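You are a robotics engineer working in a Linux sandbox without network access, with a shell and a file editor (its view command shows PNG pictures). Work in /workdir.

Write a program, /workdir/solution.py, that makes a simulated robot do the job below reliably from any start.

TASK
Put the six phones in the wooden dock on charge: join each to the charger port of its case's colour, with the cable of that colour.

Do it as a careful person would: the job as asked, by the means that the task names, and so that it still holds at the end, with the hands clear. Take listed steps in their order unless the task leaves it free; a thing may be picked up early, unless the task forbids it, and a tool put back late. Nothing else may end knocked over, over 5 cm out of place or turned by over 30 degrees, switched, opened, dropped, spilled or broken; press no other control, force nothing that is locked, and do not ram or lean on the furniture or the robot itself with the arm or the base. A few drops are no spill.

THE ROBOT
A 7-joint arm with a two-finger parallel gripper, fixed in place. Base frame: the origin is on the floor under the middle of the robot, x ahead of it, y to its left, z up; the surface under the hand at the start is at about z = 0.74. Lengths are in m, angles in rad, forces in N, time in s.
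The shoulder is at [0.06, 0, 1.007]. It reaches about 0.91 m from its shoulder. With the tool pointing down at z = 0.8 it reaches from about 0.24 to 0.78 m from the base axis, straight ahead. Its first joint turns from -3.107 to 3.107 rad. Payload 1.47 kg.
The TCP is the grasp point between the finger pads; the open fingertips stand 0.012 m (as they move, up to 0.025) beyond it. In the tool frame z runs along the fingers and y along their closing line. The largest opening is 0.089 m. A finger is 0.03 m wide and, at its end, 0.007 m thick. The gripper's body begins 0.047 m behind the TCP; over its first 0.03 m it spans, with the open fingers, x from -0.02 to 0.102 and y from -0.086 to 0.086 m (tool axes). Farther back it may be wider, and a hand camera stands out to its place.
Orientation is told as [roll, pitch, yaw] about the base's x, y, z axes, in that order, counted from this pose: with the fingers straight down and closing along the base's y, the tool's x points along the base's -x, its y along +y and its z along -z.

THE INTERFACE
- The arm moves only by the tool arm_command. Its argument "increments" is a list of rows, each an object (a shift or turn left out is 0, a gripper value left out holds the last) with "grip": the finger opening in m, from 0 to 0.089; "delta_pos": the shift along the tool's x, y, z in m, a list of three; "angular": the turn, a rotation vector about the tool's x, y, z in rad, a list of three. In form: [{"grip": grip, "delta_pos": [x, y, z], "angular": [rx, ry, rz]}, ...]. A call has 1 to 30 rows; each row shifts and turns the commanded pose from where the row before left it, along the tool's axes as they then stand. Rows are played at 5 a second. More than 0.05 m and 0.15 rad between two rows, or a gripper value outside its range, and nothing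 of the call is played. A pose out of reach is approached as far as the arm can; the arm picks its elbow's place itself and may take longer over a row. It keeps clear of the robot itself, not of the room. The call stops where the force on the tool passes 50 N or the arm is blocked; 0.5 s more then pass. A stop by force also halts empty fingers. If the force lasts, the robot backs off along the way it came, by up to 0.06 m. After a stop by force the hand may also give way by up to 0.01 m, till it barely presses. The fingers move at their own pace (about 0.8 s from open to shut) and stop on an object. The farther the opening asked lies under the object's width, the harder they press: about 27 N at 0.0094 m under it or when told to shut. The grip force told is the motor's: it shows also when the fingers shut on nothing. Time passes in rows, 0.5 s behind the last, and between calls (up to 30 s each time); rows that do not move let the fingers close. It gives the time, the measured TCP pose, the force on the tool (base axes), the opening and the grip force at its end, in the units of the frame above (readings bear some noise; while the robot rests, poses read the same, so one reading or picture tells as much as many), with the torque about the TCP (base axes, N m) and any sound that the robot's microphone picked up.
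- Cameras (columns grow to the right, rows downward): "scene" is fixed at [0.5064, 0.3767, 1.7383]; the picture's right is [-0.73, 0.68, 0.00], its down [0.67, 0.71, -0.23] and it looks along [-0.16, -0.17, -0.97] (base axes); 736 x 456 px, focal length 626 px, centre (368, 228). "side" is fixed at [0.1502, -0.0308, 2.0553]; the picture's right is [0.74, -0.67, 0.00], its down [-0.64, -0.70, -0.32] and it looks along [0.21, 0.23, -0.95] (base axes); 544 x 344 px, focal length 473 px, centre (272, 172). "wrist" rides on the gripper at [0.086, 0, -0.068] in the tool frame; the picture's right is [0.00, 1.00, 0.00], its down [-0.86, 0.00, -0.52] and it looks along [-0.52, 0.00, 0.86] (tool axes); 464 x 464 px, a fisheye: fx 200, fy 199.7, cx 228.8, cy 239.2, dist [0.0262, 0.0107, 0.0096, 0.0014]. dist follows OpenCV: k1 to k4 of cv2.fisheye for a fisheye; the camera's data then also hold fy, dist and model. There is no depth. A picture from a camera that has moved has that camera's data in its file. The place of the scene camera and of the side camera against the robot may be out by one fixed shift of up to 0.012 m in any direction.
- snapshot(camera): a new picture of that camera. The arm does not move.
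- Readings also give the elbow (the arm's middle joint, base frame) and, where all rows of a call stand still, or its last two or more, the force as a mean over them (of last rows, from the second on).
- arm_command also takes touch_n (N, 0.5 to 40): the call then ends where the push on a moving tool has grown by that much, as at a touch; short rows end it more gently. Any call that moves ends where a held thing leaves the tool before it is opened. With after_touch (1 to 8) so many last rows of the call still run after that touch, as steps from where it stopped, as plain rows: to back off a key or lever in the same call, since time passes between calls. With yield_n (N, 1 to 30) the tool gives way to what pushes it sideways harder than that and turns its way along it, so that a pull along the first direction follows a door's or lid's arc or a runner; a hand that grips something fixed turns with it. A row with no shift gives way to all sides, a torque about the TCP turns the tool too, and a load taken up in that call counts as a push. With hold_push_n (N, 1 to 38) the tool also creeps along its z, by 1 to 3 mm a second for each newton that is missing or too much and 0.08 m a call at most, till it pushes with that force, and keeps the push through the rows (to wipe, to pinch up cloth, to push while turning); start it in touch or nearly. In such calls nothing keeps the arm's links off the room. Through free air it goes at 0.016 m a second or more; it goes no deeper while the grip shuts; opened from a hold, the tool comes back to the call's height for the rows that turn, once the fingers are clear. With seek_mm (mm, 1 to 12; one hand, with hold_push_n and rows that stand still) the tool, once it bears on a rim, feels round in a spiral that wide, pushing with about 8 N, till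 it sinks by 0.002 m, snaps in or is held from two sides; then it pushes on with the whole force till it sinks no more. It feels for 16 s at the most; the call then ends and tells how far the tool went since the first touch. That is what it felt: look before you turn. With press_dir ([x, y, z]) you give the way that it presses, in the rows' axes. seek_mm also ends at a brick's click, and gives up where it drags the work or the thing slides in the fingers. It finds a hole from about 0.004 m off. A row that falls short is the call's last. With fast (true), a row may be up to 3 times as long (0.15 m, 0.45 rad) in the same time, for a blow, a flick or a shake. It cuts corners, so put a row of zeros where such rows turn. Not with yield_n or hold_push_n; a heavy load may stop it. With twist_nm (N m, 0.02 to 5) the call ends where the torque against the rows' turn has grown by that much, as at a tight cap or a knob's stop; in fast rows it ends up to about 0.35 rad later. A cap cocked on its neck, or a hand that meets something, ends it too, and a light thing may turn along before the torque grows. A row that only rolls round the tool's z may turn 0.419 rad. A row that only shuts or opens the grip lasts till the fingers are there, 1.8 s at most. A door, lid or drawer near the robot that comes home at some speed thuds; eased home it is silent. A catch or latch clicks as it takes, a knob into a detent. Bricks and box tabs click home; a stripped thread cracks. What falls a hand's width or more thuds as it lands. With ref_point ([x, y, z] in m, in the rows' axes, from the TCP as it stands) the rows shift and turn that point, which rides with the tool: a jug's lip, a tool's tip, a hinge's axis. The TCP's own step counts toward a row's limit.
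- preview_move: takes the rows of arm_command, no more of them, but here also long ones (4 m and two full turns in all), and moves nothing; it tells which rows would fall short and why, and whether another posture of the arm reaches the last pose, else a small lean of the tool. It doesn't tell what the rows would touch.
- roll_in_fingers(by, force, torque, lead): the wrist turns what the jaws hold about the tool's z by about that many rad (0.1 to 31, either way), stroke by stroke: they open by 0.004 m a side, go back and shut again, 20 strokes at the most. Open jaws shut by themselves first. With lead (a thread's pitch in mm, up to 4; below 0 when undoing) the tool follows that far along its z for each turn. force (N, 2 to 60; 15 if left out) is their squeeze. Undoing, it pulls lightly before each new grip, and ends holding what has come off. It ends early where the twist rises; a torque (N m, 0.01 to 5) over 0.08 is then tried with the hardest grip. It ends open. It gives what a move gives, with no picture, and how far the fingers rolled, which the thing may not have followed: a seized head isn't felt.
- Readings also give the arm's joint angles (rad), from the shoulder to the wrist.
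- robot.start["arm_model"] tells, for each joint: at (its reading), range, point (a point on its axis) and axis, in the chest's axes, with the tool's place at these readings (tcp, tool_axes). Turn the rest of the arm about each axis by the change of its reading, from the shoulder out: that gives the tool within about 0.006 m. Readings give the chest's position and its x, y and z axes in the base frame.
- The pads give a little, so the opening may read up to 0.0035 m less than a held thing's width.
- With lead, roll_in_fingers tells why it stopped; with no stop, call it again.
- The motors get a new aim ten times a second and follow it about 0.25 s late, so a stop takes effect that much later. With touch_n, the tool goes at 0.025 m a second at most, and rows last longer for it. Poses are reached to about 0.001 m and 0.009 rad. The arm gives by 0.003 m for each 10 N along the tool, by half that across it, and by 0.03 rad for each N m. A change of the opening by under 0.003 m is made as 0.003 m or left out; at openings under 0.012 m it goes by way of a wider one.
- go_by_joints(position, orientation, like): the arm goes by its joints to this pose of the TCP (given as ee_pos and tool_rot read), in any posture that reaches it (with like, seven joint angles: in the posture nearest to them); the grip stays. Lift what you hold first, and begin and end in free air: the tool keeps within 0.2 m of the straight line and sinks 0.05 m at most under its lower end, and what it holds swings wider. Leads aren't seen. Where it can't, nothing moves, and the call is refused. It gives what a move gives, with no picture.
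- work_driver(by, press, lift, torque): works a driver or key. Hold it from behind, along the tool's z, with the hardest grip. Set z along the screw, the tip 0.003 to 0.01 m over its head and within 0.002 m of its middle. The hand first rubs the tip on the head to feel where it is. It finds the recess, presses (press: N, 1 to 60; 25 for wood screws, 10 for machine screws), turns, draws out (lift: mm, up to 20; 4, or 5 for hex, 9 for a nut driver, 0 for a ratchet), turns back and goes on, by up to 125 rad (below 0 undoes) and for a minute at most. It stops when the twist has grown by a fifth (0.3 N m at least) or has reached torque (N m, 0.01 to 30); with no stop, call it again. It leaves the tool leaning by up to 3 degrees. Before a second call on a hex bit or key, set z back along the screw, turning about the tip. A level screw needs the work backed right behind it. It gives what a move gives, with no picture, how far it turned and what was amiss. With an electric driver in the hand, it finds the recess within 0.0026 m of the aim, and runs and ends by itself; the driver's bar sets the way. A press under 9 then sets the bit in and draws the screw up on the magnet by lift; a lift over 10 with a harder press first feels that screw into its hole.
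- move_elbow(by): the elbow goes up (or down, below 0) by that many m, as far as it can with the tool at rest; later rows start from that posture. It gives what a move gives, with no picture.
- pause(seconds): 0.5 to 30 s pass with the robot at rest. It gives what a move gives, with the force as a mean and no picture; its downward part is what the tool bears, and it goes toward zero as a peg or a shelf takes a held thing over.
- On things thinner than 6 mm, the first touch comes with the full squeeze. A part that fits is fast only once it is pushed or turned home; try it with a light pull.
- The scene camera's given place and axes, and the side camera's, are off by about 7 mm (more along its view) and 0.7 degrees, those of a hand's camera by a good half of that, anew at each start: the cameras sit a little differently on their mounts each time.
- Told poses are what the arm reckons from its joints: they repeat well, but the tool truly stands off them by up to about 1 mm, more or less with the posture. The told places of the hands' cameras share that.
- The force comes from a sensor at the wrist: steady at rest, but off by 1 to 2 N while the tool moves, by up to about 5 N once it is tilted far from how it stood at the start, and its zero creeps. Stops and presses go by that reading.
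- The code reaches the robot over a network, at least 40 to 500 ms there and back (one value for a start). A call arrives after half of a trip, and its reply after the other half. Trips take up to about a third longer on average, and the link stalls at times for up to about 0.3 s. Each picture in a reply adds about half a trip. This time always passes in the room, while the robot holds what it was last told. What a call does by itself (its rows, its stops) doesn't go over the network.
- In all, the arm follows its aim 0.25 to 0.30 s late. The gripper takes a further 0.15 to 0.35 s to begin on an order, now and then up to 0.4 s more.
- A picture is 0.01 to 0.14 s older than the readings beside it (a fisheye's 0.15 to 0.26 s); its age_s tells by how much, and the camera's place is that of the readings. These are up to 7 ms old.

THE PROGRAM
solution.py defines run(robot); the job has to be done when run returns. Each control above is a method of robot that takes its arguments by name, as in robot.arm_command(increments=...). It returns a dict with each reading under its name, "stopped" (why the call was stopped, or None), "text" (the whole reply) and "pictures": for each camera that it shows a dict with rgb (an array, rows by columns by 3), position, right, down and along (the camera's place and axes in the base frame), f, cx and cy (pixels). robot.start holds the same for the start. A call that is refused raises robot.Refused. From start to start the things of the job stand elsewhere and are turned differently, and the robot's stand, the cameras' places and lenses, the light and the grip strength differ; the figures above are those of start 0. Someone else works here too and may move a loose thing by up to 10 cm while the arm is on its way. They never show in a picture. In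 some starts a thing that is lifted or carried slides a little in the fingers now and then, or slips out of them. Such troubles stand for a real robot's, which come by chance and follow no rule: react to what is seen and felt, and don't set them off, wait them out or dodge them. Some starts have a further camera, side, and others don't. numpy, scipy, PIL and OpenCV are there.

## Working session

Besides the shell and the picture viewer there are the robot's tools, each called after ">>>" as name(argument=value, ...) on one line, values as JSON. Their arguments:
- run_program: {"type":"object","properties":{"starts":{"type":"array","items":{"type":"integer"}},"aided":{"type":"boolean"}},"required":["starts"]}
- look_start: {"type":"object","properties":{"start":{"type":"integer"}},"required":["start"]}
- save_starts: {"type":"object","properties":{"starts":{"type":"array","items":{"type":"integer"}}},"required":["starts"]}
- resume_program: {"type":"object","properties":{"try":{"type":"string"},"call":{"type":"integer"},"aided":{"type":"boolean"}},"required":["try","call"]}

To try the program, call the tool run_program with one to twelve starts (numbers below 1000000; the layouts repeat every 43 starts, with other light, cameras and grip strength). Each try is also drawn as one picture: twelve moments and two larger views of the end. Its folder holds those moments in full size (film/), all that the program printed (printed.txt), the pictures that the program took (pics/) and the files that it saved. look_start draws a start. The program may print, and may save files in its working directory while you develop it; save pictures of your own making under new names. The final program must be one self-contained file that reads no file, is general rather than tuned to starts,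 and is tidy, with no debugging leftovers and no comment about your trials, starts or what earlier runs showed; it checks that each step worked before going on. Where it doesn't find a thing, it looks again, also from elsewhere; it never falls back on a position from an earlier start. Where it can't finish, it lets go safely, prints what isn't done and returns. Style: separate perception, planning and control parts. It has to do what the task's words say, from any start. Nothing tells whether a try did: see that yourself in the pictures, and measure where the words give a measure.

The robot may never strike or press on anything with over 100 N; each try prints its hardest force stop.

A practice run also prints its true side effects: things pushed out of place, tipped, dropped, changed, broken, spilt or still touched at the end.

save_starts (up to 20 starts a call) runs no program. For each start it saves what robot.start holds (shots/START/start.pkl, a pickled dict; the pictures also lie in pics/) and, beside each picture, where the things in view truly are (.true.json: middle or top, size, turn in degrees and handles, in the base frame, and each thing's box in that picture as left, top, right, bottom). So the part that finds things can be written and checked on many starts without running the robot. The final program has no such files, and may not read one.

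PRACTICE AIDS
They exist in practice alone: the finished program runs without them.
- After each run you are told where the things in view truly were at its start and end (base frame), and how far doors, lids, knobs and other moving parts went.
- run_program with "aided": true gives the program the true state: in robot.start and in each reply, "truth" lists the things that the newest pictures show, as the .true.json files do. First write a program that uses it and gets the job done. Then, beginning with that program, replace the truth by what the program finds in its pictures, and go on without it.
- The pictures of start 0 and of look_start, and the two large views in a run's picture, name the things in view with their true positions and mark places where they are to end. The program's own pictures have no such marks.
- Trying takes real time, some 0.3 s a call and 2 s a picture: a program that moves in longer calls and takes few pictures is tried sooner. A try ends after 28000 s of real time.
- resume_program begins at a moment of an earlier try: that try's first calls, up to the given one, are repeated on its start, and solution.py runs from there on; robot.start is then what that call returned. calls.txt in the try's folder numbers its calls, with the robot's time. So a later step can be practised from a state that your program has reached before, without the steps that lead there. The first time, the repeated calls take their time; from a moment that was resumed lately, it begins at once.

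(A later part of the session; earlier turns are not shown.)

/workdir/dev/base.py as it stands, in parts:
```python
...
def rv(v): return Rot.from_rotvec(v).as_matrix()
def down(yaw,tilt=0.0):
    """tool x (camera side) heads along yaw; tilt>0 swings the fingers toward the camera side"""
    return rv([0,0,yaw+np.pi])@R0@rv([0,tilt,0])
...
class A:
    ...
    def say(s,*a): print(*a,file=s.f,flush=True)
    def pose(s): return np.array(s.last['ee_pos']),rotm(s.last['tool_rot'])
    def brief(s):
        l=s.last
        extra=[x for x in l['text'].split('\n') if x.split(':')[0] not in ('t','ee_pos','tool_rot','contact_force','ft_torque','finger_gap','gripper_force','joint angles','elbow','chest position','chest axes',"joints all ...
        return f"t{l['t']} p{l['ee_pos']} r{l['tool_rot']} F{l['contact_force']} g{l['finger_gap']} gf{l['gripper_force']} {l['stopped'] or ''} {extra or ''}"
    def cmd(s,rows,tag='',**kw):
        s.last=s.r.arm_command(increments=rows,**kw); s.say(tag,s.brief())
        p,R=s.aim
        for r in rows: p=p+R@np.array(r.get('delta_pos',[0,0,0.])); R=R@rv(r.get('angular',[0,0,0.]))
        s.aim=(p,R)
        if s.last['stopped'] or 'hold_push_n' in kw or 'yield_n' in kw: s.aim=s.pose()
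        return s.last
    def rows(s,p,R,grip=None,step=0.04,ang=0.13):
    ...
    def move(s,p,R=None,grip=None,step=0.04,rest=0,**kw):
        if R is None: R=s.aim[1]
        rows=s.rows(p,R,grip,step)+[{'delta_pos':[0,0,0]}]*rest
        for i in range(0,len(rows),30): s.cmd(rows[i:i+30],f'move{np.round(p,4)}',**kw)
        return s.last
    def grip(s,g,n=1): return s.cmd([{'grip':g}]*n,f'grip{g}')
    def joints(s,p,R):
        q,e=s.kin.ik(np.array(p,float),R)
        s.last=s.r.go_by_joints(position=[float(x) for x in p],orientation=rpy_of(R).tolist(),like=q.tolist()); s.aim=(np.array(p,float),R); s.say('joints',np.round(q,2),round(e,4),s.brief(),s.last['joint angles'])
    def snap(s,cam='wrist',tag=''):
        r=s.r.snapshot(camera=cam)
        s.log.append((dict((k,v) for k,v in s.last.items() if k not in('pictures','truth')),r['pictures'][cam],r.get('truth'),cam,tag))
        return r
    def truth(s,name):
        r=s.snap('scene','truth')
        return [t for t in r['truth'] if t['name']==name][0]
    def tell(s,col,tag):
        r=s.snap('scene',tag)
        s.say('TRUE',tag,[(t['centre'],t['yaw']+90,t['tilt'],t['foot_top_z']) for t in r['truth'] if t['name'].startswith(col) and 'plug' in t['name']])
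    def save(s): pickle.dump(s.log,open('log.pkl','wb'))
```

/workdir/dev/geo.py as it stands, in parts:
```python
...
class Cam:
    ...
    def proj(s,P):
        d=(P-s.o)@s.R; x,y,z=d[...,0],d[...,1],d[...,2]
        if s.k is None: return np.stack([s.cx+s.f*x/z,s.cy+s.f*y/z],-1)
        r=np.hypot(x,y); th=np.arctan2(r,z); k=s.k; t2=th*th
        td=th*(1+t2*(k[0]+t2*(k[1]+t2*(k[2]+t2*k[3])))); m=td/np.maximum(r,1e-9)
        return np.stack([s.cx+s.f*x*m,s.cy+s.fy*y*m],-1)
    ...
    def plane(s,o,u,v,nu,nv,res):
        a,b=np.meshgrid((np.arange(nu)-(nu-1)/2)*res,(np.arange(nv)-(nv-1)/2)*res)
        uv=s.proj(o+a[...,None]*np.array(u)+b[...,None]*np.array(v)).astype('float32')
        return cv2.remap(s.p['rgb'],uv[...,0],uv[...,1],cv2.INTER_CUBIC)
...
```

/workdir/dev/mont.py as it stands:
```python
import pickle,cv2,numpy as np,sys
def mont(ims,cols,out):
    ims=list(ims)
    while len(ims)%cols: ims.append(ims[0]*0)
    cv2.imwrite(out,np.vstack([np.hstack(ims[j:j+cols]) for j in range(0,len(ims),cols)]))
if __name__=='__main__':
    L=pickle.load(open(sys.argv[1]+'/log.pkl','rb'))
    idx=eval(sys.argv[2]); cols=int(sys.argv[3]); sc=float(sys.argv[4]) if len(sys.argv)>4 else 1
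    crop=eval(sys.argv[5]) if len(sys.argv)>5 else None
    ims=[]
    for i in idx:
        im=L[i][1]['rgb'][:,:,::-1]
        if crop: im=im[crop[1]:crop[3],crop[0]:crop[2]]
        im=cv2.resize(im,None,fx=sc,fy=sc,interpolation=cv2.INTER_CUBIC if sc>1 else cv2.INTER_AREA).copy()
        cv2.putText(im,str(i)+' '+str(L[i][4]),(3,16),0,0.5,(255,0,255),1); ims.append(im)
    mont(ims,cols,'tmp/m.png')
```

```bash
cd /workdir; tail -n +21 runs/009_start1/log.txt | sed -e "s/'mean force[^']*'//; s/ r\[[^]]*\]//" | cut -c1-420; python3 - <<'E'
import pickle,cv2
from dev.mont import mont
L=pickle.load(open('runs/009_start1/log.pkl','rb'))
ims=[]
for i,l in enumerate(L):
    if i<18 or l[4] in('truth','over','in'): continue
    im=l[1]['rgb'][:,:,::-1]
    im=(im[66:456,250:714] if l[3]=='scene' else im[:390]).copy(); cv2.putText(im,f'{i} {l[4]}',(3,16),0,0.5,(255,0,255),1); ims.append(im)
mont(ims[2:],4,'tmp/m.png')
E
```

```text
move[ 0.3745 -0.1451  0.8   ] t44.4 p[0.3736, -0.1444, 0.7993] F[0.0, 0.3, 0.1] g0.0281 gf0.0  
move[ 0.3745 -0.1451  0.766 ] t45.8 p[0.3738, -0.145, 0.7655] F[0.3, 0.0, -0.4] g0.0281 gf0.0  
grip0.0 t47.5 p[0.3737, -0.1449, 0.7655] F[0.3, 0.1, 0.0] g0.0159 gf27.7  []
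move[ 0.3745 -0.1451  1.03  ] t50.9 p[0.3738, -0.1448, 1.0303] F[-0.1, 0.0, -0.5] g0.0159 gf28.0  
move[ 0.565 -0.282  1.03 ] t54.5 p[0.5646, -0.2817, 1.03] F[-0.2, 0.1, -0.1] g0.0159 gf27.4  []
TRUE over [([0.57, -0.282, 1.009], 1.0, 90, [1.004, 1.014]), ([0.447, -0.293, 0.794], 205.0, 13, [0.774, 0.814])]
move[ 0.565 -0.282  0.99 ] t56.2 p[0.5647, -0.2819, 0.9896] F[0.1, 0.2, -0.3] g0.0159 gf28.1  
TRUE touch [([0.57, -0.282, 0.969], 1.0, 90, [0.964, 0.973]), ([0.477, -0.304, 0.76], 232.0, 10, [0.739, 0.78])]
move[ 0.485  -0.2394  0.83  ] t59.6 p[0.4841, -0.2391, 0.8304] F[-0.1, 0.0, 0.1] g0.0159 gf27.8  
TRUE low [([0.49, -0.239, 0.809], 0.0, 90, [0.805, 0.814]), ([0.47, -0.307, 0.748], -28.0, 87, [0.74, 0.756])]
move[ 0.485  -0.2394  0.7832] t61.4 p[0.4837, -0.2388, 0.783] F[-0.2, 0.1, 0.1] g0.0159 gf28.1  
move[ 0.498  -0.2394  0.7832] t62.7 p[0.4971, -0.2392, 0.7831] F[0.1, -0.2, -0.5] g0.0159 gf27.5  
TRUE pre [([0.503, -0.239, 0.762], 0.0, 90, [0.758, 0.767]), ([0.472, -0.306, 0.745], -18.0, 84, [0.739, 0.751])]
move[ 0.528  -0.2394  0.7832] t66.3 p[0.5117, -0.2403, 0.7829] F[-2.0, -0.5, 0.3] g0.0159 gf27.9 stopped in row 14: the force on the tool changed by as much as was asked; the commanded pose now lies on the row's line, as far along as the tool got ['heard: snap', "stopped in row 14: the force on the tool changed by as much as was asked; the commanded pose now lies on the row's line, as far along as the tool got"]
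TRUE in [([0.517, -0.24, 0.762], 0.0, 89, [0.757, 0.767]), ([0.475, -0.311, 0.745], -18.0, 85, [0.739, 0.751])]
rest t67.5 p[0.5115, -0.2404, 0.7827] F[-1.1, -2.3, -0.4] g0.0159 gf28.0  []
grip0.028 t68.7 p[0.5122, -0.2386, 0.783] F[0.4, -0.3, 0.0] g0.0281 gf0.1  []
move[ 0.5122 -0.2386  0.833 ] t70.2 p[0.5122, -0.237, 0.8334] F[0.1, -0.2, 0.2] g0.0281 gf0.1  
TRUE released [([0.517, -0.24, 0.762], 0.0, 90, [0.757, 0.767]), ([0.475, -0.311, 0.745], -17.0, 85, [0.739, 0.751])]
move[ 0.4702 -0.3095  0.8   ] t72.0 p[0.4713, -0.3083, 0.8001] F[0.3, 0.2, 0.2] g0.0281 gf0.0  
move[ 0.4702 -0.3095  0.766 ] t73.5 p[0.4703, -0.3131, 0.7717] F[-5.8, -2.2, 13.6] g0.0297 gf3.4  
grip0.0 t74.9 p[0.4727, -0.3085, 0.7722] F[-4.1, 1.9, 14.8] g0.0 gf22.1  []
move[ 0.4702 -0.3095  0.815 ] t76.2 p[0.4713, -0.3085, 0.7963] F[0.1, -0.1, -0.2] g0.0 gf22.6 stopped in row 3: the held thing left the tool; the commanded pose is now the measured one ['stopped in row 3: the held thing left the tool; the commanded pose is now the measured one']
move[ 0.52   -0.2844  0.815 ] t77.6 p[0.5195, -0.2848, 0.8156] F[0.0, -0.2, -0.1] g0.0 gf22.6  
move[ 0.535  -0.2844  0.809 ] t79.3 p[0.5345, -0.2846, 0.8088] F[0.3, 0.1, -0.2] g0.0 gf22.9  
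TRUE pre [([0.517, -0.24, 0.762], 0.0, 90, [0.757, 0.767]), ([0.48, -0.316, 0.745], -23.0, 85, [0.739, 0.751])]
move[ 0.565  -0.2844  0.809 ] t81.9 p[0.5455, -0.2848, 0.8092] F[-0.5, 0.1, 0.1] g0.0 gf22.1 stopped in row 8: the force on the tool changed by as much as was asked; the commanded pose now lies on the row's line, as far along as the tool got ["stopped in row 8: the force on the tool changed by as much as was asked; the commanded pose now lies on the row's line, as far along as the tool got"]
TRUE touch [([0.517, -0.24, 0.762], 0.0, 90, [0.757, 0.767]), ([0.48, -0.316, 0.745], -23.0, 85, [0.739, 0.751])]
seek t99.3 p[0.5456, -0.2849, 0.8088] F[-7.6, 0.4, -1.0] g0.0 gf21.7  [, 'the tool went since the first touch: [0.0, -0.0001, -0.0004]']
TRUE seek [([0.517, -0.24, 0.762], 0.0, 90, [0.757, 0.767]), ([0.48, -0.316, 0.745], -23.0, 85, [0.739, 0.751])]
grip0.024 t101.5 p[0.5456, -0.2843, 0.8088] F[-0.4, 0.4, 0.3] g0.024 gf0.1  []
move[ 0.5456 -0.2843  0.8688] t103.2 p[0.5491, -0.2851, 0.8722] F[-0.3, 0.3, 0.0] g0.024 gf0.0  
TRUE released [([0.517, -0.24, 0.762], 0.0, 90, [0.757, 0.767]), ([0.48, -0.316, 0.745], -23.0, 85, [0.739, 0.751])]
move[ 0.4  -0.25  0.86] t105.2 p[0.4039, -0.2509, 0.8626] F[0.2, 0.3, -0.2] g0.024 gf0.2  
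move[ 0.42 -0.1   0.82] t108.8 p[0.424, -0.1001, 0.8245] F[0.2, 0.0, -0.2] g0.024 gf0.0  
```

View /workdir/tmp/m.png

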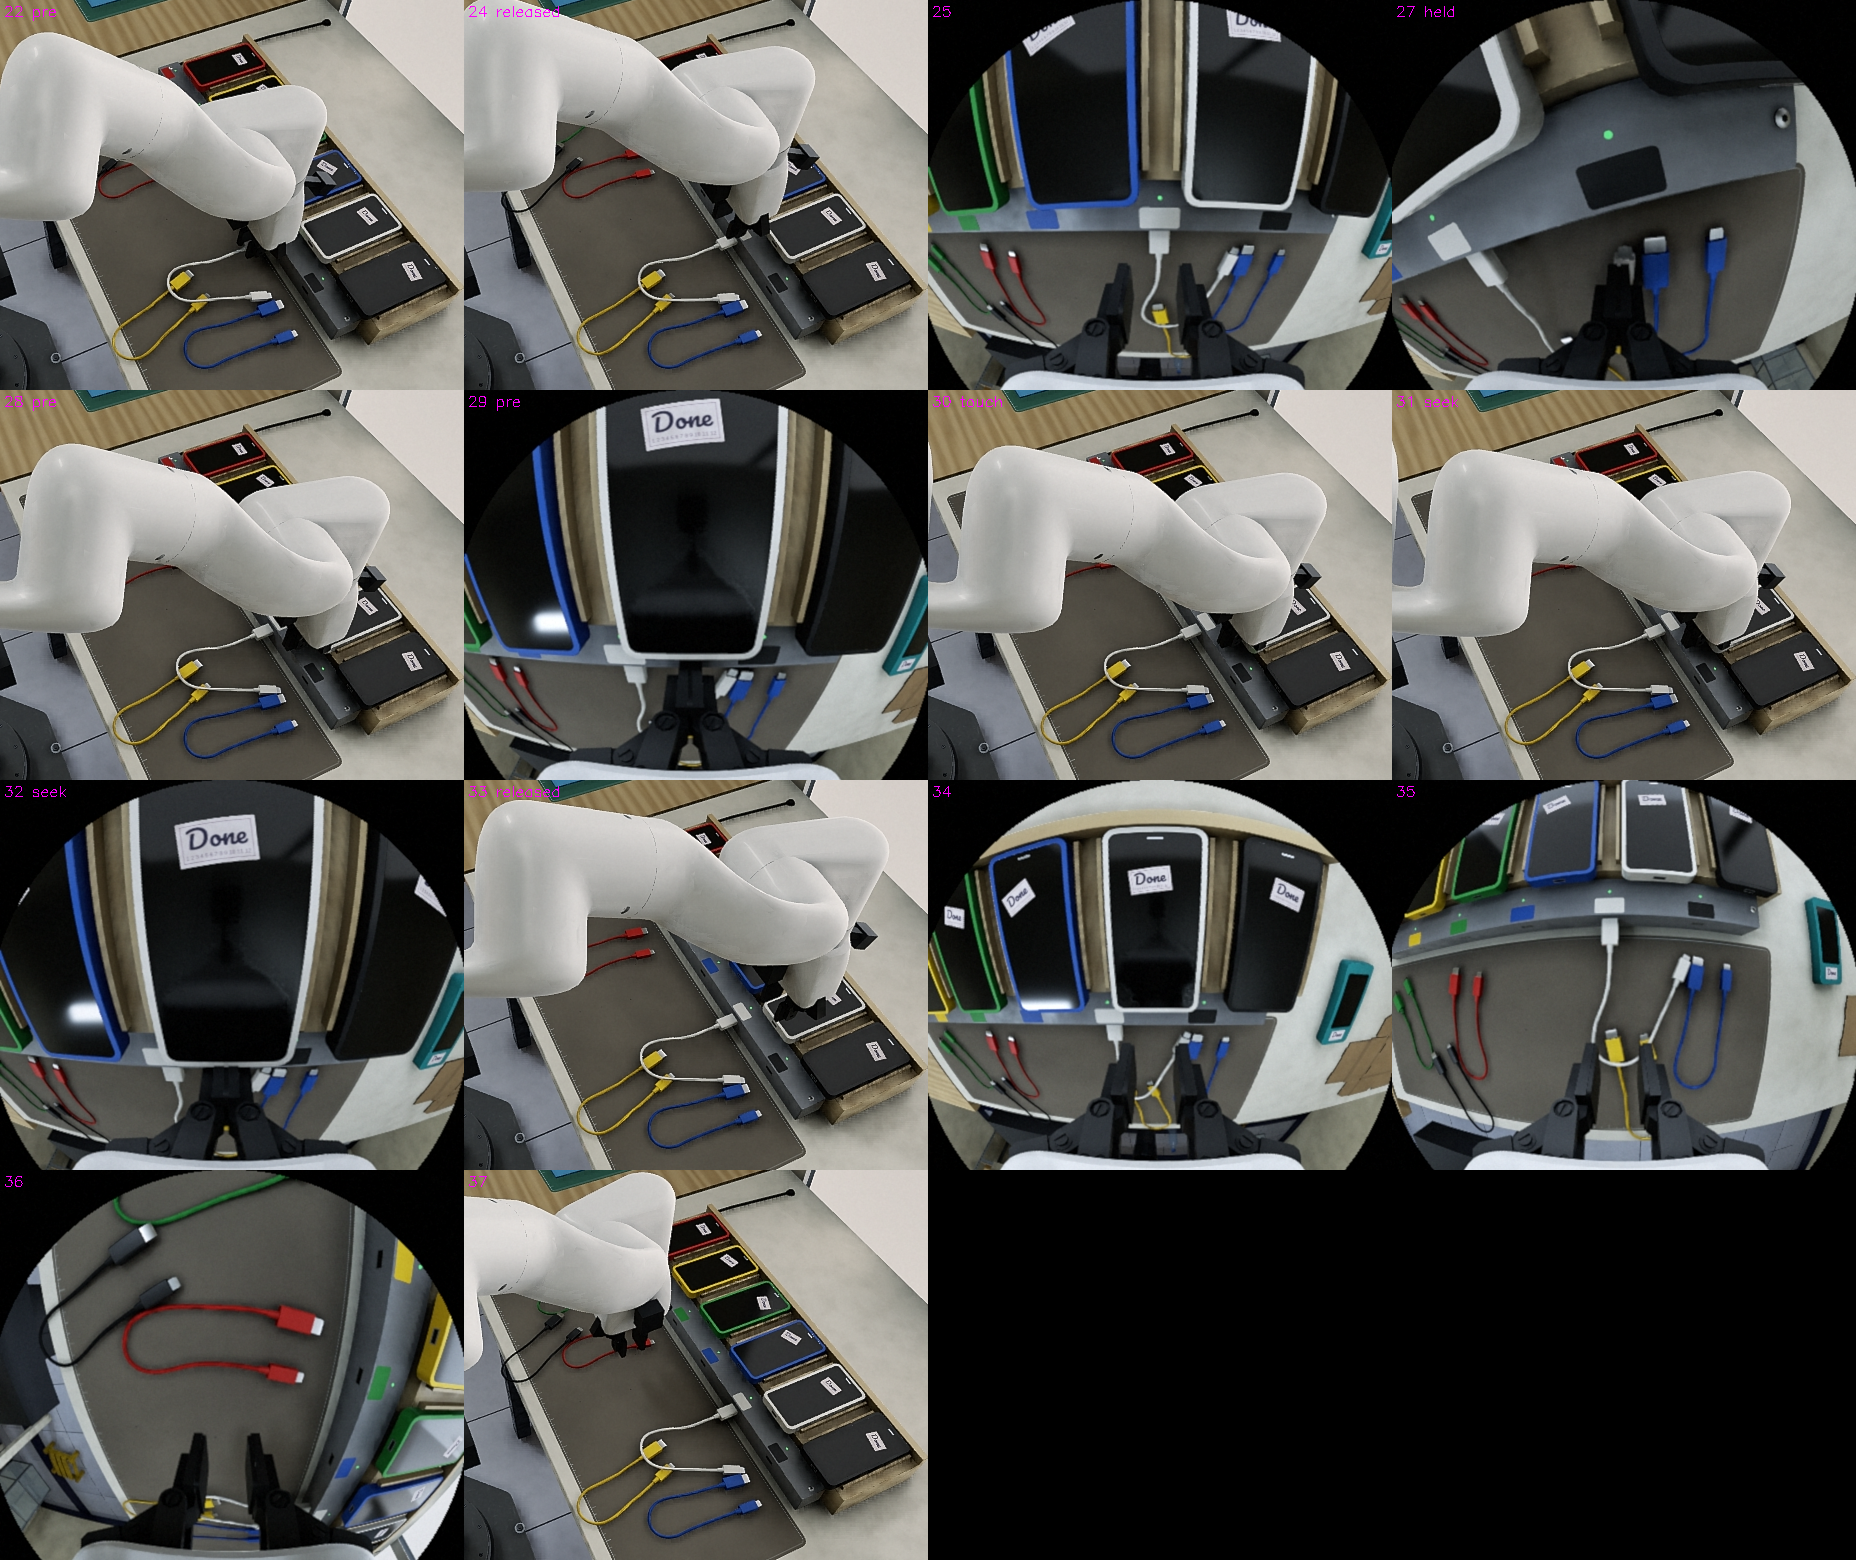

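```bash
cd /workdir; cat > dev/ba2.py <<'E'
from geo import *
from scipy.ndimage import gaussian_filter
L=pickle.load(open('runs/009_start1/log.pkl','rb'))[:18]
he,X=pickle.load(open('tmp/he1.pkl','rb'))
def spot(c,P,u,v,w,h,sign,rng=0.003,ch=None):
    res=0.0002; n=int(0.03/res)|1
    uv=c.proj(P)
    if np.hypot(*(uv-232))>215 or uv[1]>255 and abs(abs(uv[0]-229)-100)<45 or uv[1]>360: return None
    im=c.plane(P,u,v,n,n,res).astype('float32'); g=im.max(2) if sign<0 else im[...,1]
    a=cv2.blur(g,(int(w/res)|1,int(h/res)|1)); b=cv2.blur(g,(int((w+0.003)/res)|1,int((h+0.003)/res)|1))
    s=cv2.GaussianBlur(sign*(a-b),(0,0),2); r=int(rng/res); m=n//2
    ss=s[m-r:m+r+1,m-r:m+r+1]; y,x=np.unravel_index(ss.argmax(),ss.shape)
    if min(x,y)==0 or max(x,y)==2*r or ss.max()<4: return None
    dx=0.5*(ss[y,x-1]-ss[y,x+1])/(ss[y,x-1]-2*ss[y,x]+ss[y,x+1]); dy=0.5*(ss[y-1,x]-ss[y+1,x])/(ss[y-1,x]-2*ss[y,x]+ss[y+1,x])
    return c.proj(P+np.array(u)*(x+dx-r)*res+np.array(v)*(y+dy-r)*res)
ys=0.1212-0.0902*np.arange(6)
for name,sl in (('fast',slice(0,18,2)),('rest',slice(1,18,2))):
    pics=[l[1] for l in L[sl]]
    X=np.array([[0.5545,y,0.7745] for y in ys]+[[0.529,y,0.762] for y in ys]+[[0.5605,y-0.045,0.790] for y in ys]); h=he.copy(); intr=np.zeros(3)
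    for it in range(3):
        obs=[]
        for i,p in enumerate(pics):
            c=Cam(p,h,intr)
            for k in range(18):
                d=X[k]-c.o; 
                if np.linalg.norm(d)>0.24: continue
                if k<6: o=spot(c,X[k],[1,0,0],[0,1,0],0.003,0.003,1)
                elif d[0]/np.linalg.norm(d)<0.25: continue
                elif k<12: o=spot(c,X[k],[0,1,0],[0,0,1],0.013,0.005,-1)
                else: o=spot(c,X[k],[0,1,0],[0,0,1],0.009,0.003,-1,0.004)
                if o is not None: obs.append((i,k,o))
        X0=X.copy()
        def res(x):
            cs=[Cam(p,x[:6],x[6:9]*[0,1,1]*(it==2)) for p in pics]
            return np.concatenate([cs[i].proj(x[9:].reshape(-1,3)[k])-o for i,k,o in obs]+[(x[9:]-X0.ravel())*5,x[6:9]*0.01])
        r=least_squares(res,np.r_[h,intr,X.ravel()],loss='soft_l1',f_scale=0.3,x_scale='jac'); h=r.x[:6]; intr=r.x[6:9]*[0,1,1]*(it==2); X=r.x[9:].reshape(-1,3)
        e=r.fun[:2*len(obs)].reshape(-1,2)
        if it: print(name,len(obs),np.median(abs(e)).round(3),np.sqrt((e**2).mean()).round(3),np.round(h,4),np.round(intr,2))
        if it==1 and name=='rest':
            for k in range(18):
                n=sum(o[1]==k for o in obs)
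                if n>2: print(k,n,X[k].round(4))
            for i in range(len(pics)): print(i,e[[o[0]==i for o in obs]].mean(0).round(2),e[[o[0]==i for o in obs]].std(0).round(2),np.round((np.array(pics[i]['position'])-L[2*i][1]['position'])*1000,1))
E
python3 dev/ba2.py
```

```text
fast 56 0.171 0.653 [ 0.0019 -0.0003  0.0006 -0.0034  0.     -0.0131] [0. 0. 0.]
fast 58 0.189 0.674 [ 0.0025 -0.0005  0.0008  0.0015  0.0082 -0.0121] [ 0.    2.25 -1.12]
rest 54 0.079 0.285 [ 0.002   0.0001  0.0001 -0.0023 -0.0034 -0.0057] [-0. -0. -0.]
2 6 [ 0.5543 -0.0594  0.7754]
3 9 [ 0.5542 -0.1493  0.7755]
4 8 [ 0.5542 -0.2393  0.7754]
5 6 [ 0.5548 -0.3299  0.7748]
8 3 [ 0.5291 -0.0592  0.7609]
9 5 [ 0.5289 -0.1495  0.7612]
10 4 [ 0.5286 -0.2394  0.7616]
11 4 [ 0.5288 -0.3293  0.7614]
16 4 [ 0.5589 -0.2844  0.7959]
0 [-0.13 -0.12] [0.14 0.06] [0.  0.3 0.1]
1 [0.07 0.02] [0.09 0.07] [ 0.1  0.4 -0.1]
2 [-0.2  0.1] [0.39 0.12] [-0.1 -0.1 -0.1]
3 [ 0.16 -0.01] [0.1  0.29] [-0.3  0.2  0. ]
4 [0.23 0.01] [0.05 0.08] [ 0.  -0.3 -0.1]
5 [-0.01  0.04] [0.14 0.11] [ 0.   0.3 -0.2]
6 [-0.54  0.21] [0.98 0.55] [ 0.1  0.  -0.1]
7 [0.21 0.02] [0.19 0.05] [ 0.1 -0.1  0. ]
8 [-0.02 -0.03] [0.03 0.06] [0.  0.  0.1]
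rest 54 0.089 0.282 [ 0.0017  0.0001  0.0001 -0.0021 -0.0076 -0.0061] [ 0.   -1.16 -0.02]
```

```bash
cd /workdir; sed -i "s/\[0.5605,y-0.045,0.790\]/[0.5598,y-0.045,0.7945]/; s/(('fast',slice(0,18,2)),('rest',slice(1,18,2)))/(('rest',slice(1,18,2)),)/; s/0.009,0.003,-1,0.004/0.009,0.003,-1,0.003/" dev/ba2.py; python3 dev/ba2.py | head -14; cat > dev/v1.py <<'E'
from geo import *
from mont import mont
L=pickle.load(open('runs/009_start1/log.pkl','rb')); he=np.array([0.002,0.0001,0.0001,-0.0023,-0.0034,-0.0057])
def grid(im,o,res,step=0.01):
    im=(255*(im[:,:,::-1]/255.)**0.7).astype('uint8').copy(); h,w=im.shape[:2]
    for k in range(-20,21):
        x=int(round((w-1)/2+k*step/res))
        for j in range(-20,21): cv2.circle(im,(x,int(round((h-1)/2+j*step/res))),1,(255,0,255) if (k or j) else (0,255,255),-1)
    return im
ims=[]
for i in (1,3,11):
    c=Cam(L[i][1],he)
    ims.append(grid(c.plane(np.array([0.5598,-0.2844,0.795]),[0,-1,0],[0,0,-1],500,200,0.0002),0,0.0002))
for i in (1,3,11):
    c=Cam(L[i][1],he)
    ims.append(grid(c.plane(np.array([0.5288,-0.2394,0.7614]),[0,-1,0],[0,0,-1],500,200,0.0002),0,0.0002))
for i in (1,7,13):
    c=Cam(L[i][1],he)
    ims.append(grid(c.plane(np.array([0.5388,-0.1494,0.775]),[0,-1,0],[-1,0,0],500,200,0.0002),0,0.0002))
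for i in (1,7,13):
    c=Cam(L[i][1],he)
    ims.append(grid(c.plane(np.array([0.5698,-0.1944,0.802]),[0,-1,0],[-1,0,0],500,200,0.0002),0,0.0002))
L=pickle.load(open('runs/006_start1/log.pkl','rb')); he=np.array([0.002,0.0001,0.0001,-0.0023,-0.0034,-0.0057])
for P,z in (([0.377,-0.24],0.749),([0.391,-0.281],0.748)):
  for i,zz in ((21,z),(20,z),(21,z-0.0025)):
    c=Cam(L[i][1],he); h=np.radians(18)
    ims.append(grid(c.plane(np.array(P+[zz]),[np.cos(h),np.sin(h),0],[np.sin(h),-np.cos(h),0],500,200,0.000125),0,0.000125))
mont(ims,3,'tmp/m.png')
E
python3 dev/v1.py
```

```text
rest 60 0.082 0.272 [ 0.002   0.0001  0.0001 -0.0019 -0.0034 -0.0058] [-0.  0.  0.]
2 6 [ 0.5543 -0.0594  0.7753]
3 9 [ 0.5542 -0.1493  0.7754]
4 8 [ 0.5542 -0.2393  0.7754]
5 6 [ 0.5548 -0.3299  0.7748]
8 3 [ 0.5291 -0.0592  0.7608]
9 5 [ 0.5289 -0.1495  0.7612]
10 4 [ 0.5286 -0.2394  0.7615]
11 4 [ 0.5288 -0.3293  0.7614]
15 4 [ 0.5584 -0.1946  0.7963]
16 4 [ 0.5589 -0.2844  0.7959]
0 [-0.13 -0.12] [0.13 0.07] [0.  0.3 0.1]
1 [0.07 0.01] [0.09 0.07] [ 0.1  0.4 -0.1]
2 [-0.13  0.11] [0.4  0.13] [-0.1 -0.1 -0.1]
```

View /workdir/tmp/m.png

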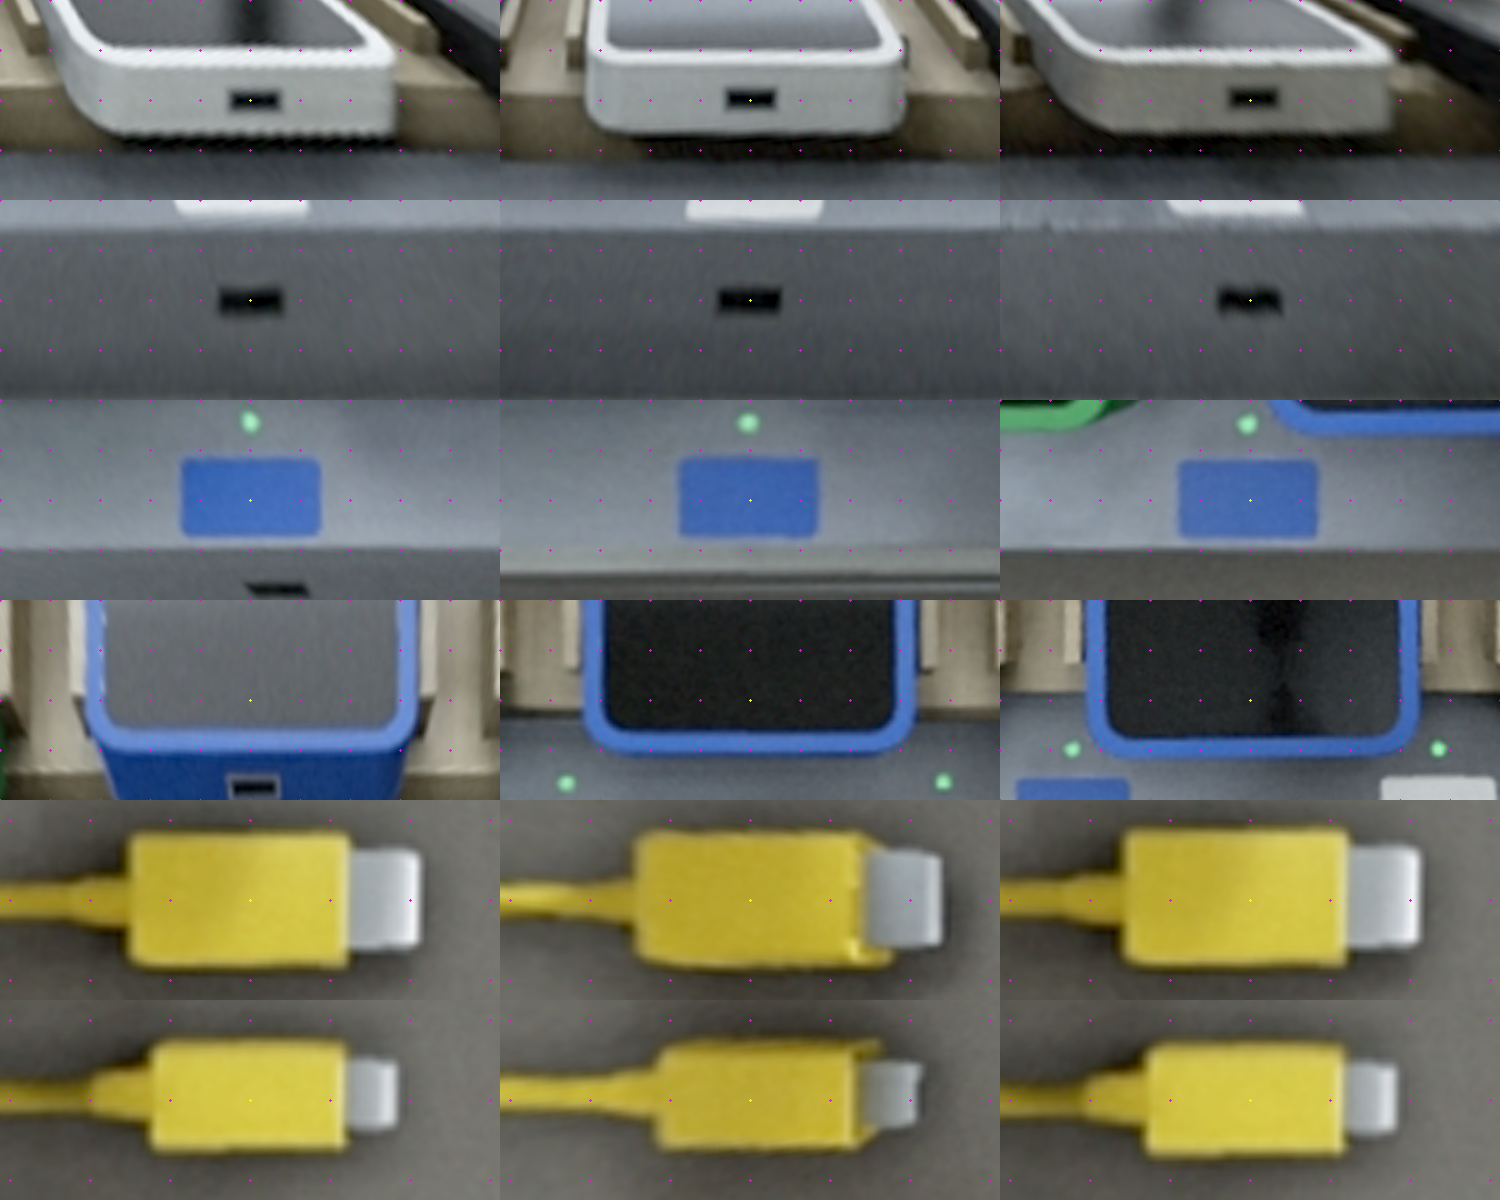

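```bash
cd /workdir; python3 - <<'E'
import json,glob,collections
c=collections.Counter()
for f in glob.glob('shots/*/pics/000_scene.true.json'):
    for t in json.load(open(f))['things']:
        if 'plug' in t['name']: c[(t['name'].split()[1],tuple(t['size']),tuple(t['foot_top_z']),t['tilt'])]+=1
for k,v in sorted(c.items()): print(k,v)
s=open('dev/base.py').read()
s=s.replace("    def grip(s,g,n=1)","""    def smooth(s,p,R=None,n=15,rest=0):
        p0,Ra=s.aim; p=np.array(p,float); R=Ra if R is None else R
        w=Rot.from_matrix(Ra.T@R).as_rotvec(); t=np.linspace(0,1,n+1); f=np.diff(t-np.sin(2*np.pi*t)/(2*np.pi)); rows=[]; Rc=Ra
        for d in f: rows.append({'delta_pos':(Rc.T@(p-p0)*d).tolist(),'angular':(w*d).tolist()}); Rc=Rc@rv(w*d)
        s.cmd(rows+[{'delta_pos':[0,0,0]}]*rest,f'smooth{np.round(p,4)}')
    def grip(s,g,n=1)""")
s=s.replace("{l['stopped'] or ''} {extra or ''}","{[x[:60] for x in extra if 'mean' not in x] or ''}")
open('dev/base.py','w').write(s)
E
cat > dev/t6.py <<'E'
def pick(a,name,back):
    t=a.truth(name); h=np.radians(t['yaw']+90); d=np.array([np.cos(h),np.sin(h),0])
    p=np.array(t['centre'])-back*d; p[2]=0.80
    a.move(p,down(h),0.024); p[2]=0.766; a.move(p,step=0.01); a.grip(0.0); return p
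def run(robot):
    a=A(robot)
    try:
        a.joints([0.45,-0.1,0.9],down(0))
        col='white'; y=-0.1493
        p=pick(a,col+' wide plug',0.005); p[2]=1.025; a.smooth(p); a.tell(col,'up')
        a.smooth([0.565,y-0.04,1.025],down(0),n=20,rest=3); a.tell(col,'over'); a.tell(col,'over');a.tell(col,'over')
        a.move([0.565,y-0.04,0.99],step=0.01); a.tell(col,'touch')
        a.move([0.485,y,0.83],step=0.015); a.tell(col,'low')
        a.move([0.485,y,0.7826],step=0.01); a.move([0.498,y,0.7826],step=0.005); a.tell(col,'pre')
        a.move([0.528,y,0.7826],step=0.002,touch_n=22); a.tell(col,'in')
        a.move(a.aim[0]-[0.003,0,0],step=0.001,rest=2)
        a.move(a.aim[0]+[0.003,0,0],step=0.001,rest=2)
        a.grip(0.024); a.move(a.pose()[0]+[0,0,0.05],step=0.015); a.tell(col,'released'); a.snap()
        p=pick(a,col+' narrow plug',0.005); zg=a.pose()[0][2]; a.snap(tag='held'); p[2]=0.825; a.move(p,step=0.015)
        y-=0.045; z=0.796+zg-0.744
        a.move([0.52,y,0.825],down(0),step=0.015); a.move([0.53,y,z],step=0.005,rest=1); a.tell(col,'pre'); a.snap(tag='pre')
        for dy,dz in [(0.004,0),(0.002,0),(0.001,0),(-0.001,0),(-0.002,0),(0,0.002),(0,0.001),(0,-0.001),(0,-0.002),(0,0),(0.002,0.002)]:
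            a.say('offset',dy,dz)
            a.move([0.531,y+dy,z+dz],down(0),step=0.002,rest=1)
            r=a.move([0.551,y+dy,z+dz],step=0.001,touch_n=4); a.tell(col,'touch')
            if 'snap' in r['text']: break
        r=a.cmd([{'delta_pos':[0,0,0]}]*5,'seek',hold_push_n=20,seek_mm=4,press_dir=[1,0,0]); a.say(r['text'].split('\n')[-2:]); a.tell(col,'seek'); a.snap(tag='seek')
        a.grip(0.020); a.move(a.pose()[0]+[-0.002,0,0.06],step=0.015); a.tell(col,'released'); a.snap()
        a.move([0.40,-0.17,0.92],down(0),rest=2); a.snap(); a.move([0.43,-0.32,0.80],down(1.57,0.6),rest=2); a.snap();  a.move([0.43,0.1,0.95],down(0,0),rest=1); a.snap('scene')
    finally: a.save()
E
cat dev/base.py dev/t6.py > solution.py
```

```text
('narrow', (0.012, 0.008, 0.038), (0.74, 0.748), 90) 222
('narrow', (0.012, 0.008, 0.038), (0.74, 0.749), 87) 2
('narrow', (0.012, 0.008, 0.038), (0.74, 0.749), 88) 2
('narrow', (0.012, 0.008, 0.038), (0.74, 0.75), 87) 4
('wide', (0.016, 0.009, 0.044), (0.74, 0.749), 89) 1
('wide', (0.016, 0.009, 0.044), (0.74, 0.749), 90) 219
('wide', (0.016, 0.009, 0.044), (0.74, 0.75), 88) 8
('wide', (0.016, 0.009, 0.044), (0.74, 0.75), 89) 2
```

>>> run_program(starts=[1], aided=true)

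```text
start 1: the program ran to its end; ended at 110 s after 82 calls; force stops 0; side effects: none; picture: runs/010_start1/film.png
truly, at the start (base frame, m): green usb cable middle [0.394, 0.079, 0.742]; green wide plug middle [0.453, 0.132, 0.744], turned -56.0 degrees; green narrow plug middle [0.478, 0.095, 0.744], turned -56.0 degrees; black usb cable middle [0.29, -0.02, 0.742]; black wide plug middle [0.353, 0.034, 0.744], turned -65.0 degrees; black narrow plug middle [0.372, -0.005, 0.744], turned -65.0 degrees; red usb cable middle [0.391, -0.04, 0.742]; red wide plug middle [0.475, -0.024, 0.744], turned -100.0 degrees; red narrow plug middle [0.468, -0.068, 0.744], turned -100.0 degrees; white usb cable middle [0.315, -0.196, 0.742]; white wide plug middle [0.379, -0.143, 0.744], turned -65.0 degrees; white narrow plug middle [0.398, -0.183, 0.744], turned -65.0 degrees; yellow usb cable middle [0.307, -0.286, 0.742]; yellow wide plug middle [0.377, -0.24, 0.744], turned -72.0 degrees; yellow narrow plug middle [0.391, -0.281, 0.744], turned -72.0 degrees; blue usb cable middle [0.393, -0.344, 0.742]
truly, at the end (base frame, m): green usb cable middle [0.394, 0.079, 0.742]; green wide plug middle [0.453, 0.132, 0.744], turned -56.0 degrees; green narrow plug middle [0.478, 0.095, 0.744], turned -56.0 degrees; black usb cable middle [0.29, -0.02, 0.742]; black wide plug middle [0.353, 0.034, 0.744], turned -65.0 degrees; black narrow plug middle [0.372, -0.005, 0.744], turned -65.0 degrees; red usb cable middle [0.391, -0.04, 0.742]; red wide plug middle [0.475, -0.024, 0.744], turned -100.0 degrees; red narrow plug middle [0.468, -0.068, 0.744], turned -100.0 degrees; white usb cable middle [0.457, -0.188, 0.769]; white wide plug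 middle [0.517, -0.15, 0.762], turned -90.0 degrees; white narrow plug middle [0.548, -0.196, 0.797], turned -90.0 degrees; yellow usb cable middle [0.307, -0.286, 0.742]; yellow wide plug middle [0.377, -0.24, 0.744], turned -72.0 degrees; yellow narrow plug middle [0.391, -0.281, 0.744], turned -72.0 degrees; blue usb cable middle [0.393, -0.344, 0.742]
```

```bash
cd /workdir; sed -e "s/ r\[[^]]*\]//; s/stopped in row.*/STOP/; s/ gf[0-9.]*//; s/(\[0.517[^)]*), //" runs/010_start1/log.txt | cut -c1-200 | tail -n +5; python3 - <<'E'
import pickle,cv2
from dev.mont import mont
L=pickle.load(open('runs/010_start1/log.pkl','rb'))
ims=[]
for i,l in enumerate(L):
    if l[3]=='scene' and i<len(L)-1: continue
    im=l[1]['rgb'][:,:,::-1]
    im=(im[66:456,250:714] if l[3]=='scene' else im[:390]).copy(); cv2.putText(im,f'{i} {l[4]}',(3,16),0,0.5,(255,0,255),1); ims.append(im)
mont(ims,4,'tmp/m.png')
E
```

```text
smooth[ 0.3745 -0.1451  1.025 ] t11.8 p[0.3744, -0.1453, 1.025] F[-0.3, -0.1, -0.1] g0.0159 
TRUE up [([0.379, -0.143, 1.003], 25.0, 90, [0.999, 1.008]), ([0.341, -0.189, 0.784], 255.0, 16, [0.764, 0.804])]
smooth[ 0.565  -0.1893  1.025 ] t17.2 p[0.5651, -0.1894, 1.0252] F[-0.2, 0.1, -0.1] g0.0159 
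TRUE over [([0.571, -0.19, 1.003], 0.0, 90, [0.998, 1.008]), ([0.475, -0.208, 0.784], 218.0, 9, [0.763, 0.804])]
TRUE over [([0.57, -0.19, 1.003], 0.0, 90, [0.999, 1.008]), ([0.477, -0.209, 0.783], 218.0, 9, [0.763, 0.804])]
TRUE over [([0.57, -0.189, 1.003], 0.0, 90, [0.999, 1.008]), ([0.48, -0.209, 0.783], 218.0, 9, [0.763, 0.803])]
move[ 0.565  -0.1893  0.99  ] t19.2 p[0.5652, -0.1896, 0.9902] F[0.0, -0.3, 0.0] g0.0159 
TRUE touch [([0.57, -0.19, 0.968], 0.0, 90, [0.964, 0.973]), ([0.489, -0.214, 0.76], 235.0, 13, [0.739, 0.78])]
move[ 0.485  -0.1493  0.83  ] t22.7 p[0.4845, -0.149, 0.8305] F[-0.1, 0.2, 0.0] g0.0159 
TRUE low [([0.489, -0.149, 0.808], 0.0, 90, [0.804, 0.813]), ([0.479, -0.214, 0.747], -20.0, 90, [0.74, 0.754])]
move[ 0.485  -0.1493  0.7826] t24.5 p[0.484, -0.1489, 0.7827] F[0.1, 0.0, 0.2] g0.0159 
move[ 0.498  -0.1493  0.7826] t25.7 p[0.4972, -0.1488, 0.7827] F[-0.5, 0.2, -0.3] g0.0159 
TRUE pre [([0.502, -0.149, 0.761], 0.0, 90, [0.756, 0.765]), ([0.482, -0.212, 0.744], -11.0, 90, [0.74, 0.748])]
move[ 0.528  -0.1493  0.7826] t29.4 p[0.5122, -0.15, 0.7842] F[-3.4, -0.3, 2.8] g0.0159 ['heard: snap', 'STOP
TRUE in [([0.49, -0.218, 0.744], -15.0, 90, [0.74, 0.748])]
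move[ 0.5092 -0.15    0.7842] t31.4 p[0.5118, -0.15, 0.7839] F[2.8, -2.0, 0.3] g0.0159 
move[ 0.5122 -0.15    0.7842] t33.2 p[0.5119, -0.15, 0.7839] F[-0.7, -1.8, 3.0] g0.0159 
grip0.024 t34.5 p[0.5131, -0.1493, 0.7827] F[-0.4, 0.0, 0.2] g0.024 
move[ 0.5131 -0.1493  0.8327] t35.9 p[0.5131, -0.1481, 0.8312] F[-0.2, 0.2, -0.2] g0.024 
TRUE released [([0.49, -0.218, 0.744], -16.0, 90, [0.74, 0.748])]
move[ 0.4852 -0.2166  0.8   ] t37.7 p[0.4859, -0.216, 0.7983] F[0.0, -0.1, 0.0] g0.024 
move[ 0.4852 -0.2166  0.766 ] t39.1 p[0.4863, -0.2157, 0.7652] F[-0.3, 0.5, 2.3] g0.024 
grip0.0 t40.6 p[0.4861, -0.2165, 0.765] F[-0.9, -1.3, 2.6] g0.0124 
move[ 0.4852 -0.2166  0.825 ] t42.2 p[0.4854, -0.2153, 0.8227] F[-0.1, 0.3, -0.5] g0.0124 
move[ 0.52   -0.1943  0.825 ] t43.4 p[0.5209, -0.1931, 0.8232] F[0.0, -0.3, -0.1] g0.0124 
move[ 0.53   -0.1943  0.817 ] t44.9 p[0.5308, -0.1934, 0.8151] F[-0.1, -0.1, -0.1] g0.0124 
TRUE pre [([0.536, -0.193, 0.794], 0.0, 90, [0.79, 0.798])]
offset 0.004 0
move[ 0.531  -0.1903  0.817 ] t46.7 p[0.5315, -0.1889, 0.8154] F[0.1, -0.1, 0.2] g0.0124 
move[ 0.551  -0.1903  0.817 ] t49.1 p[0.5366, -0.1894, 0.8154] F[-0.3, 0.1, -0.1] g0.0124 ['STOP
TRUE touch [([0.541, -0.189, 0.794], 0.0, 90, [0.79, 0.798])]
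offset 0.002 0
move[ 0.531  -0.1923  0.817 ] t50.9 p[0.5313, -0.1918, 0.8173] F[0.0, 0.2, 0.0] g0.0124 
move[ 0.551  -0.1923  0.817 ] t53.2 p[0.5366, -0.1918, 0.8165] F[-1.0, 0.2, -0.1] g0.0124 ['STOP
TRUE touch [([0.541, -0.192, 0.796], 0.0, 90, [0.791, 0.8])]
offset 0.001 0
move[ 0.531  -0.1933  0.817 ] t54.9 p[0.5309, -0.1933, 0.8173] F[0.2, 0.2, 0.0] g0.0124 
move[ 0.551  -0.1933  0.817 ] t56.6 p[0.5357, -0.1942, 0.8179] F[-0.6, 0.1, 1.2] g0.0124 ['STOP
TRUE touch [([0.54, -0.194, 0.797], 0.0, 90, [0.793, 0.801])]
offset -0.001 0
move[ 0.531  -0.1953  0.817 ] t58.3 p[0.5303, -0.1944, 0.8166] F[-0.2, 0.0, 0.0] g0.0124 
move[ 0.551  -0.1953  0.817 ] t60.3 p[0.5358, -0.1949, 0.8177] F[0.3, 0.0, 2.0] g0.0124 ['STOP
TRUE touch [([0.54, -0.195, 0.797], 0.0, 90, [0.793, 0.801])]
offset -0.002 0
move[ 0.531  -0.1963  0.817 ] t61.9 p[0.5307, -0.1963, 0.8162] F[0.1, -0.1, -0.2] g0.0124 
move[ 0.551  -0.1963  0.817 ] t64.5 p[0.537, -0.1963, 0.8156] F[-0.2, 0.3, -0.2] g0.0124 ['STOP
TRUE touch [([0.541, -0.196, 0.795], 0.0, 89, [0.79, 0.799])]
offset 0 0.002
move[ 0.531  -0.1943  0.819 ] t66.3 p[0.5314, -0.194, 0.8194] F[0.1, 0.2, -0.1] g0.0124 
move[ 0.551  -0.1943  0.819 ] t69.1 p[0.5381, -0.1944, 0.8185] F[0.1, -0.2, -1.2] g0.0124 ['STOP
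TRUE touch [([0.543, -0.195, 0.797], 0.0, 90, [0.793, 0.802])]
offset 0 0.001
move[ 0.531  -0.1943  0.818 ] t70.9 p[0.5303, -0.1945, 0.8188] F[0.4, 0.0, -1.0] g0.0124 
move[ 0.551  -0.1943  0.818 ] t73.7 p[0.5376, -0.1945, 0.8186] F[-0.8, -0.1, -0.9] g0.0124 ['STOP
TRUE touch [([0.542, -0.195, 0.798], 0.0, 90, [0.794, 0.802])]
offset 0 -0.001
move[ 0.531  -0.1943  0.816 ] t75.5 p[0.5322, -0.1938, 0.8179] F[1.5, 0.5, 2.1] g0.0124 
move[ 0.551  -0.1943  0.816 ] t77.9 p[0.5373, -0.1944, 0.8178] F[0.5, -0.3, 2.4] g0.0124 ['STOP
TRUE touch [([0.542, -0.194, 0.797], 0.0, 90, [0.793, 0.801])]
offset 0 -0.002
move[ 0.531  -0.1943  0.815 ] t79.8 p[0.5308, -0.1941, 0.8134] F[0.4, 0.1, -0.1] g0.0124 
move[ 0.551  -0.1943  0.815 ] t82.3 p[0.5368, -0.1943, 0.8135] F[-0.2, 0.3, -0.4] g0.0124 ['STOP
TRUE touch [([0.541, -0.194, 0.793], 0.0, 90, [0.789, 0.797])]
offset 0 0
move[ 0.531  -0.1943  0.817 ] t84.1 p[0.5316, -0.1939, 0.8172] F[0.1, 0.6, -0.2] g0.0124 
move[ 0.551  -0.1943  0.817 ] t85.9 p[0.5358, -0.1945, 0.8178] F[0.2, -0.2, 0.6] g0.0124 ['STOP
TRUE touch [([0.54, -0.194, 0.797], 0.0, 90, [0.793, 0.801])]
offset 0.002 0.002
move[ 0.531  -0.1923  0.819 ] t87.5 p[0.5306, -0.1922, 0.8185] F[0.2, -0.2, -0.3] g0.0124 
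move[ 0.551  -0.1923  0.819 ] t90.0 p[0.5368, -0.1916, 0.8182] F[-0.4, 0.1, 0.0] g0.0124 ['STOP
TRUE touch [([0.541, -0.191, 0.797], 0.0, 90, [0.793, 0.802])]
seek t96.4 p[0.5449, -0.196, 0.819] F[-0.5, -0.1, -0.7] g0.0124 ['the tool went since the first touch: [0.0077, -0.0038, 0.001', 'heard: snap', 'STOP
['heard: snap', 'STOP
TRUE seek [([0.548, -0.196, 0.798], 0.0, 86, [0.792, 0.803])]
grip0.02 t98.5 p[0.5453, -0.1962, 0.8185] F[0.4, 0.0, 0.1] g0.0197 
move[ 0.5433 -0.1962  0.8785] t100.0 p[0.5439, -0.1961, 0.8784] F[0.0, 0.3, -0.1] g0.0197 
TRUE released [([0.548, -0.196, 0.797], 0.0, 89, [0.793, 0.802])]
move[ 0.4  -0.17  0.92] t102.2 p[0.4006, -0.1695, 0.9201] F[0.2, 0.3, 0.3] g0.0197 
move[ 0.43 -0.32  0.8 ] t106.0 p[0.4299, -0.3189, 0.8002] F[0.1, -0.2, 0.2] g0.0197 
move[0.43 0.1  0.95] t109.7 p[0.4314, 0.1011, 0.9501] F[0.2, -0.2, 0.1] g0.0197 
```

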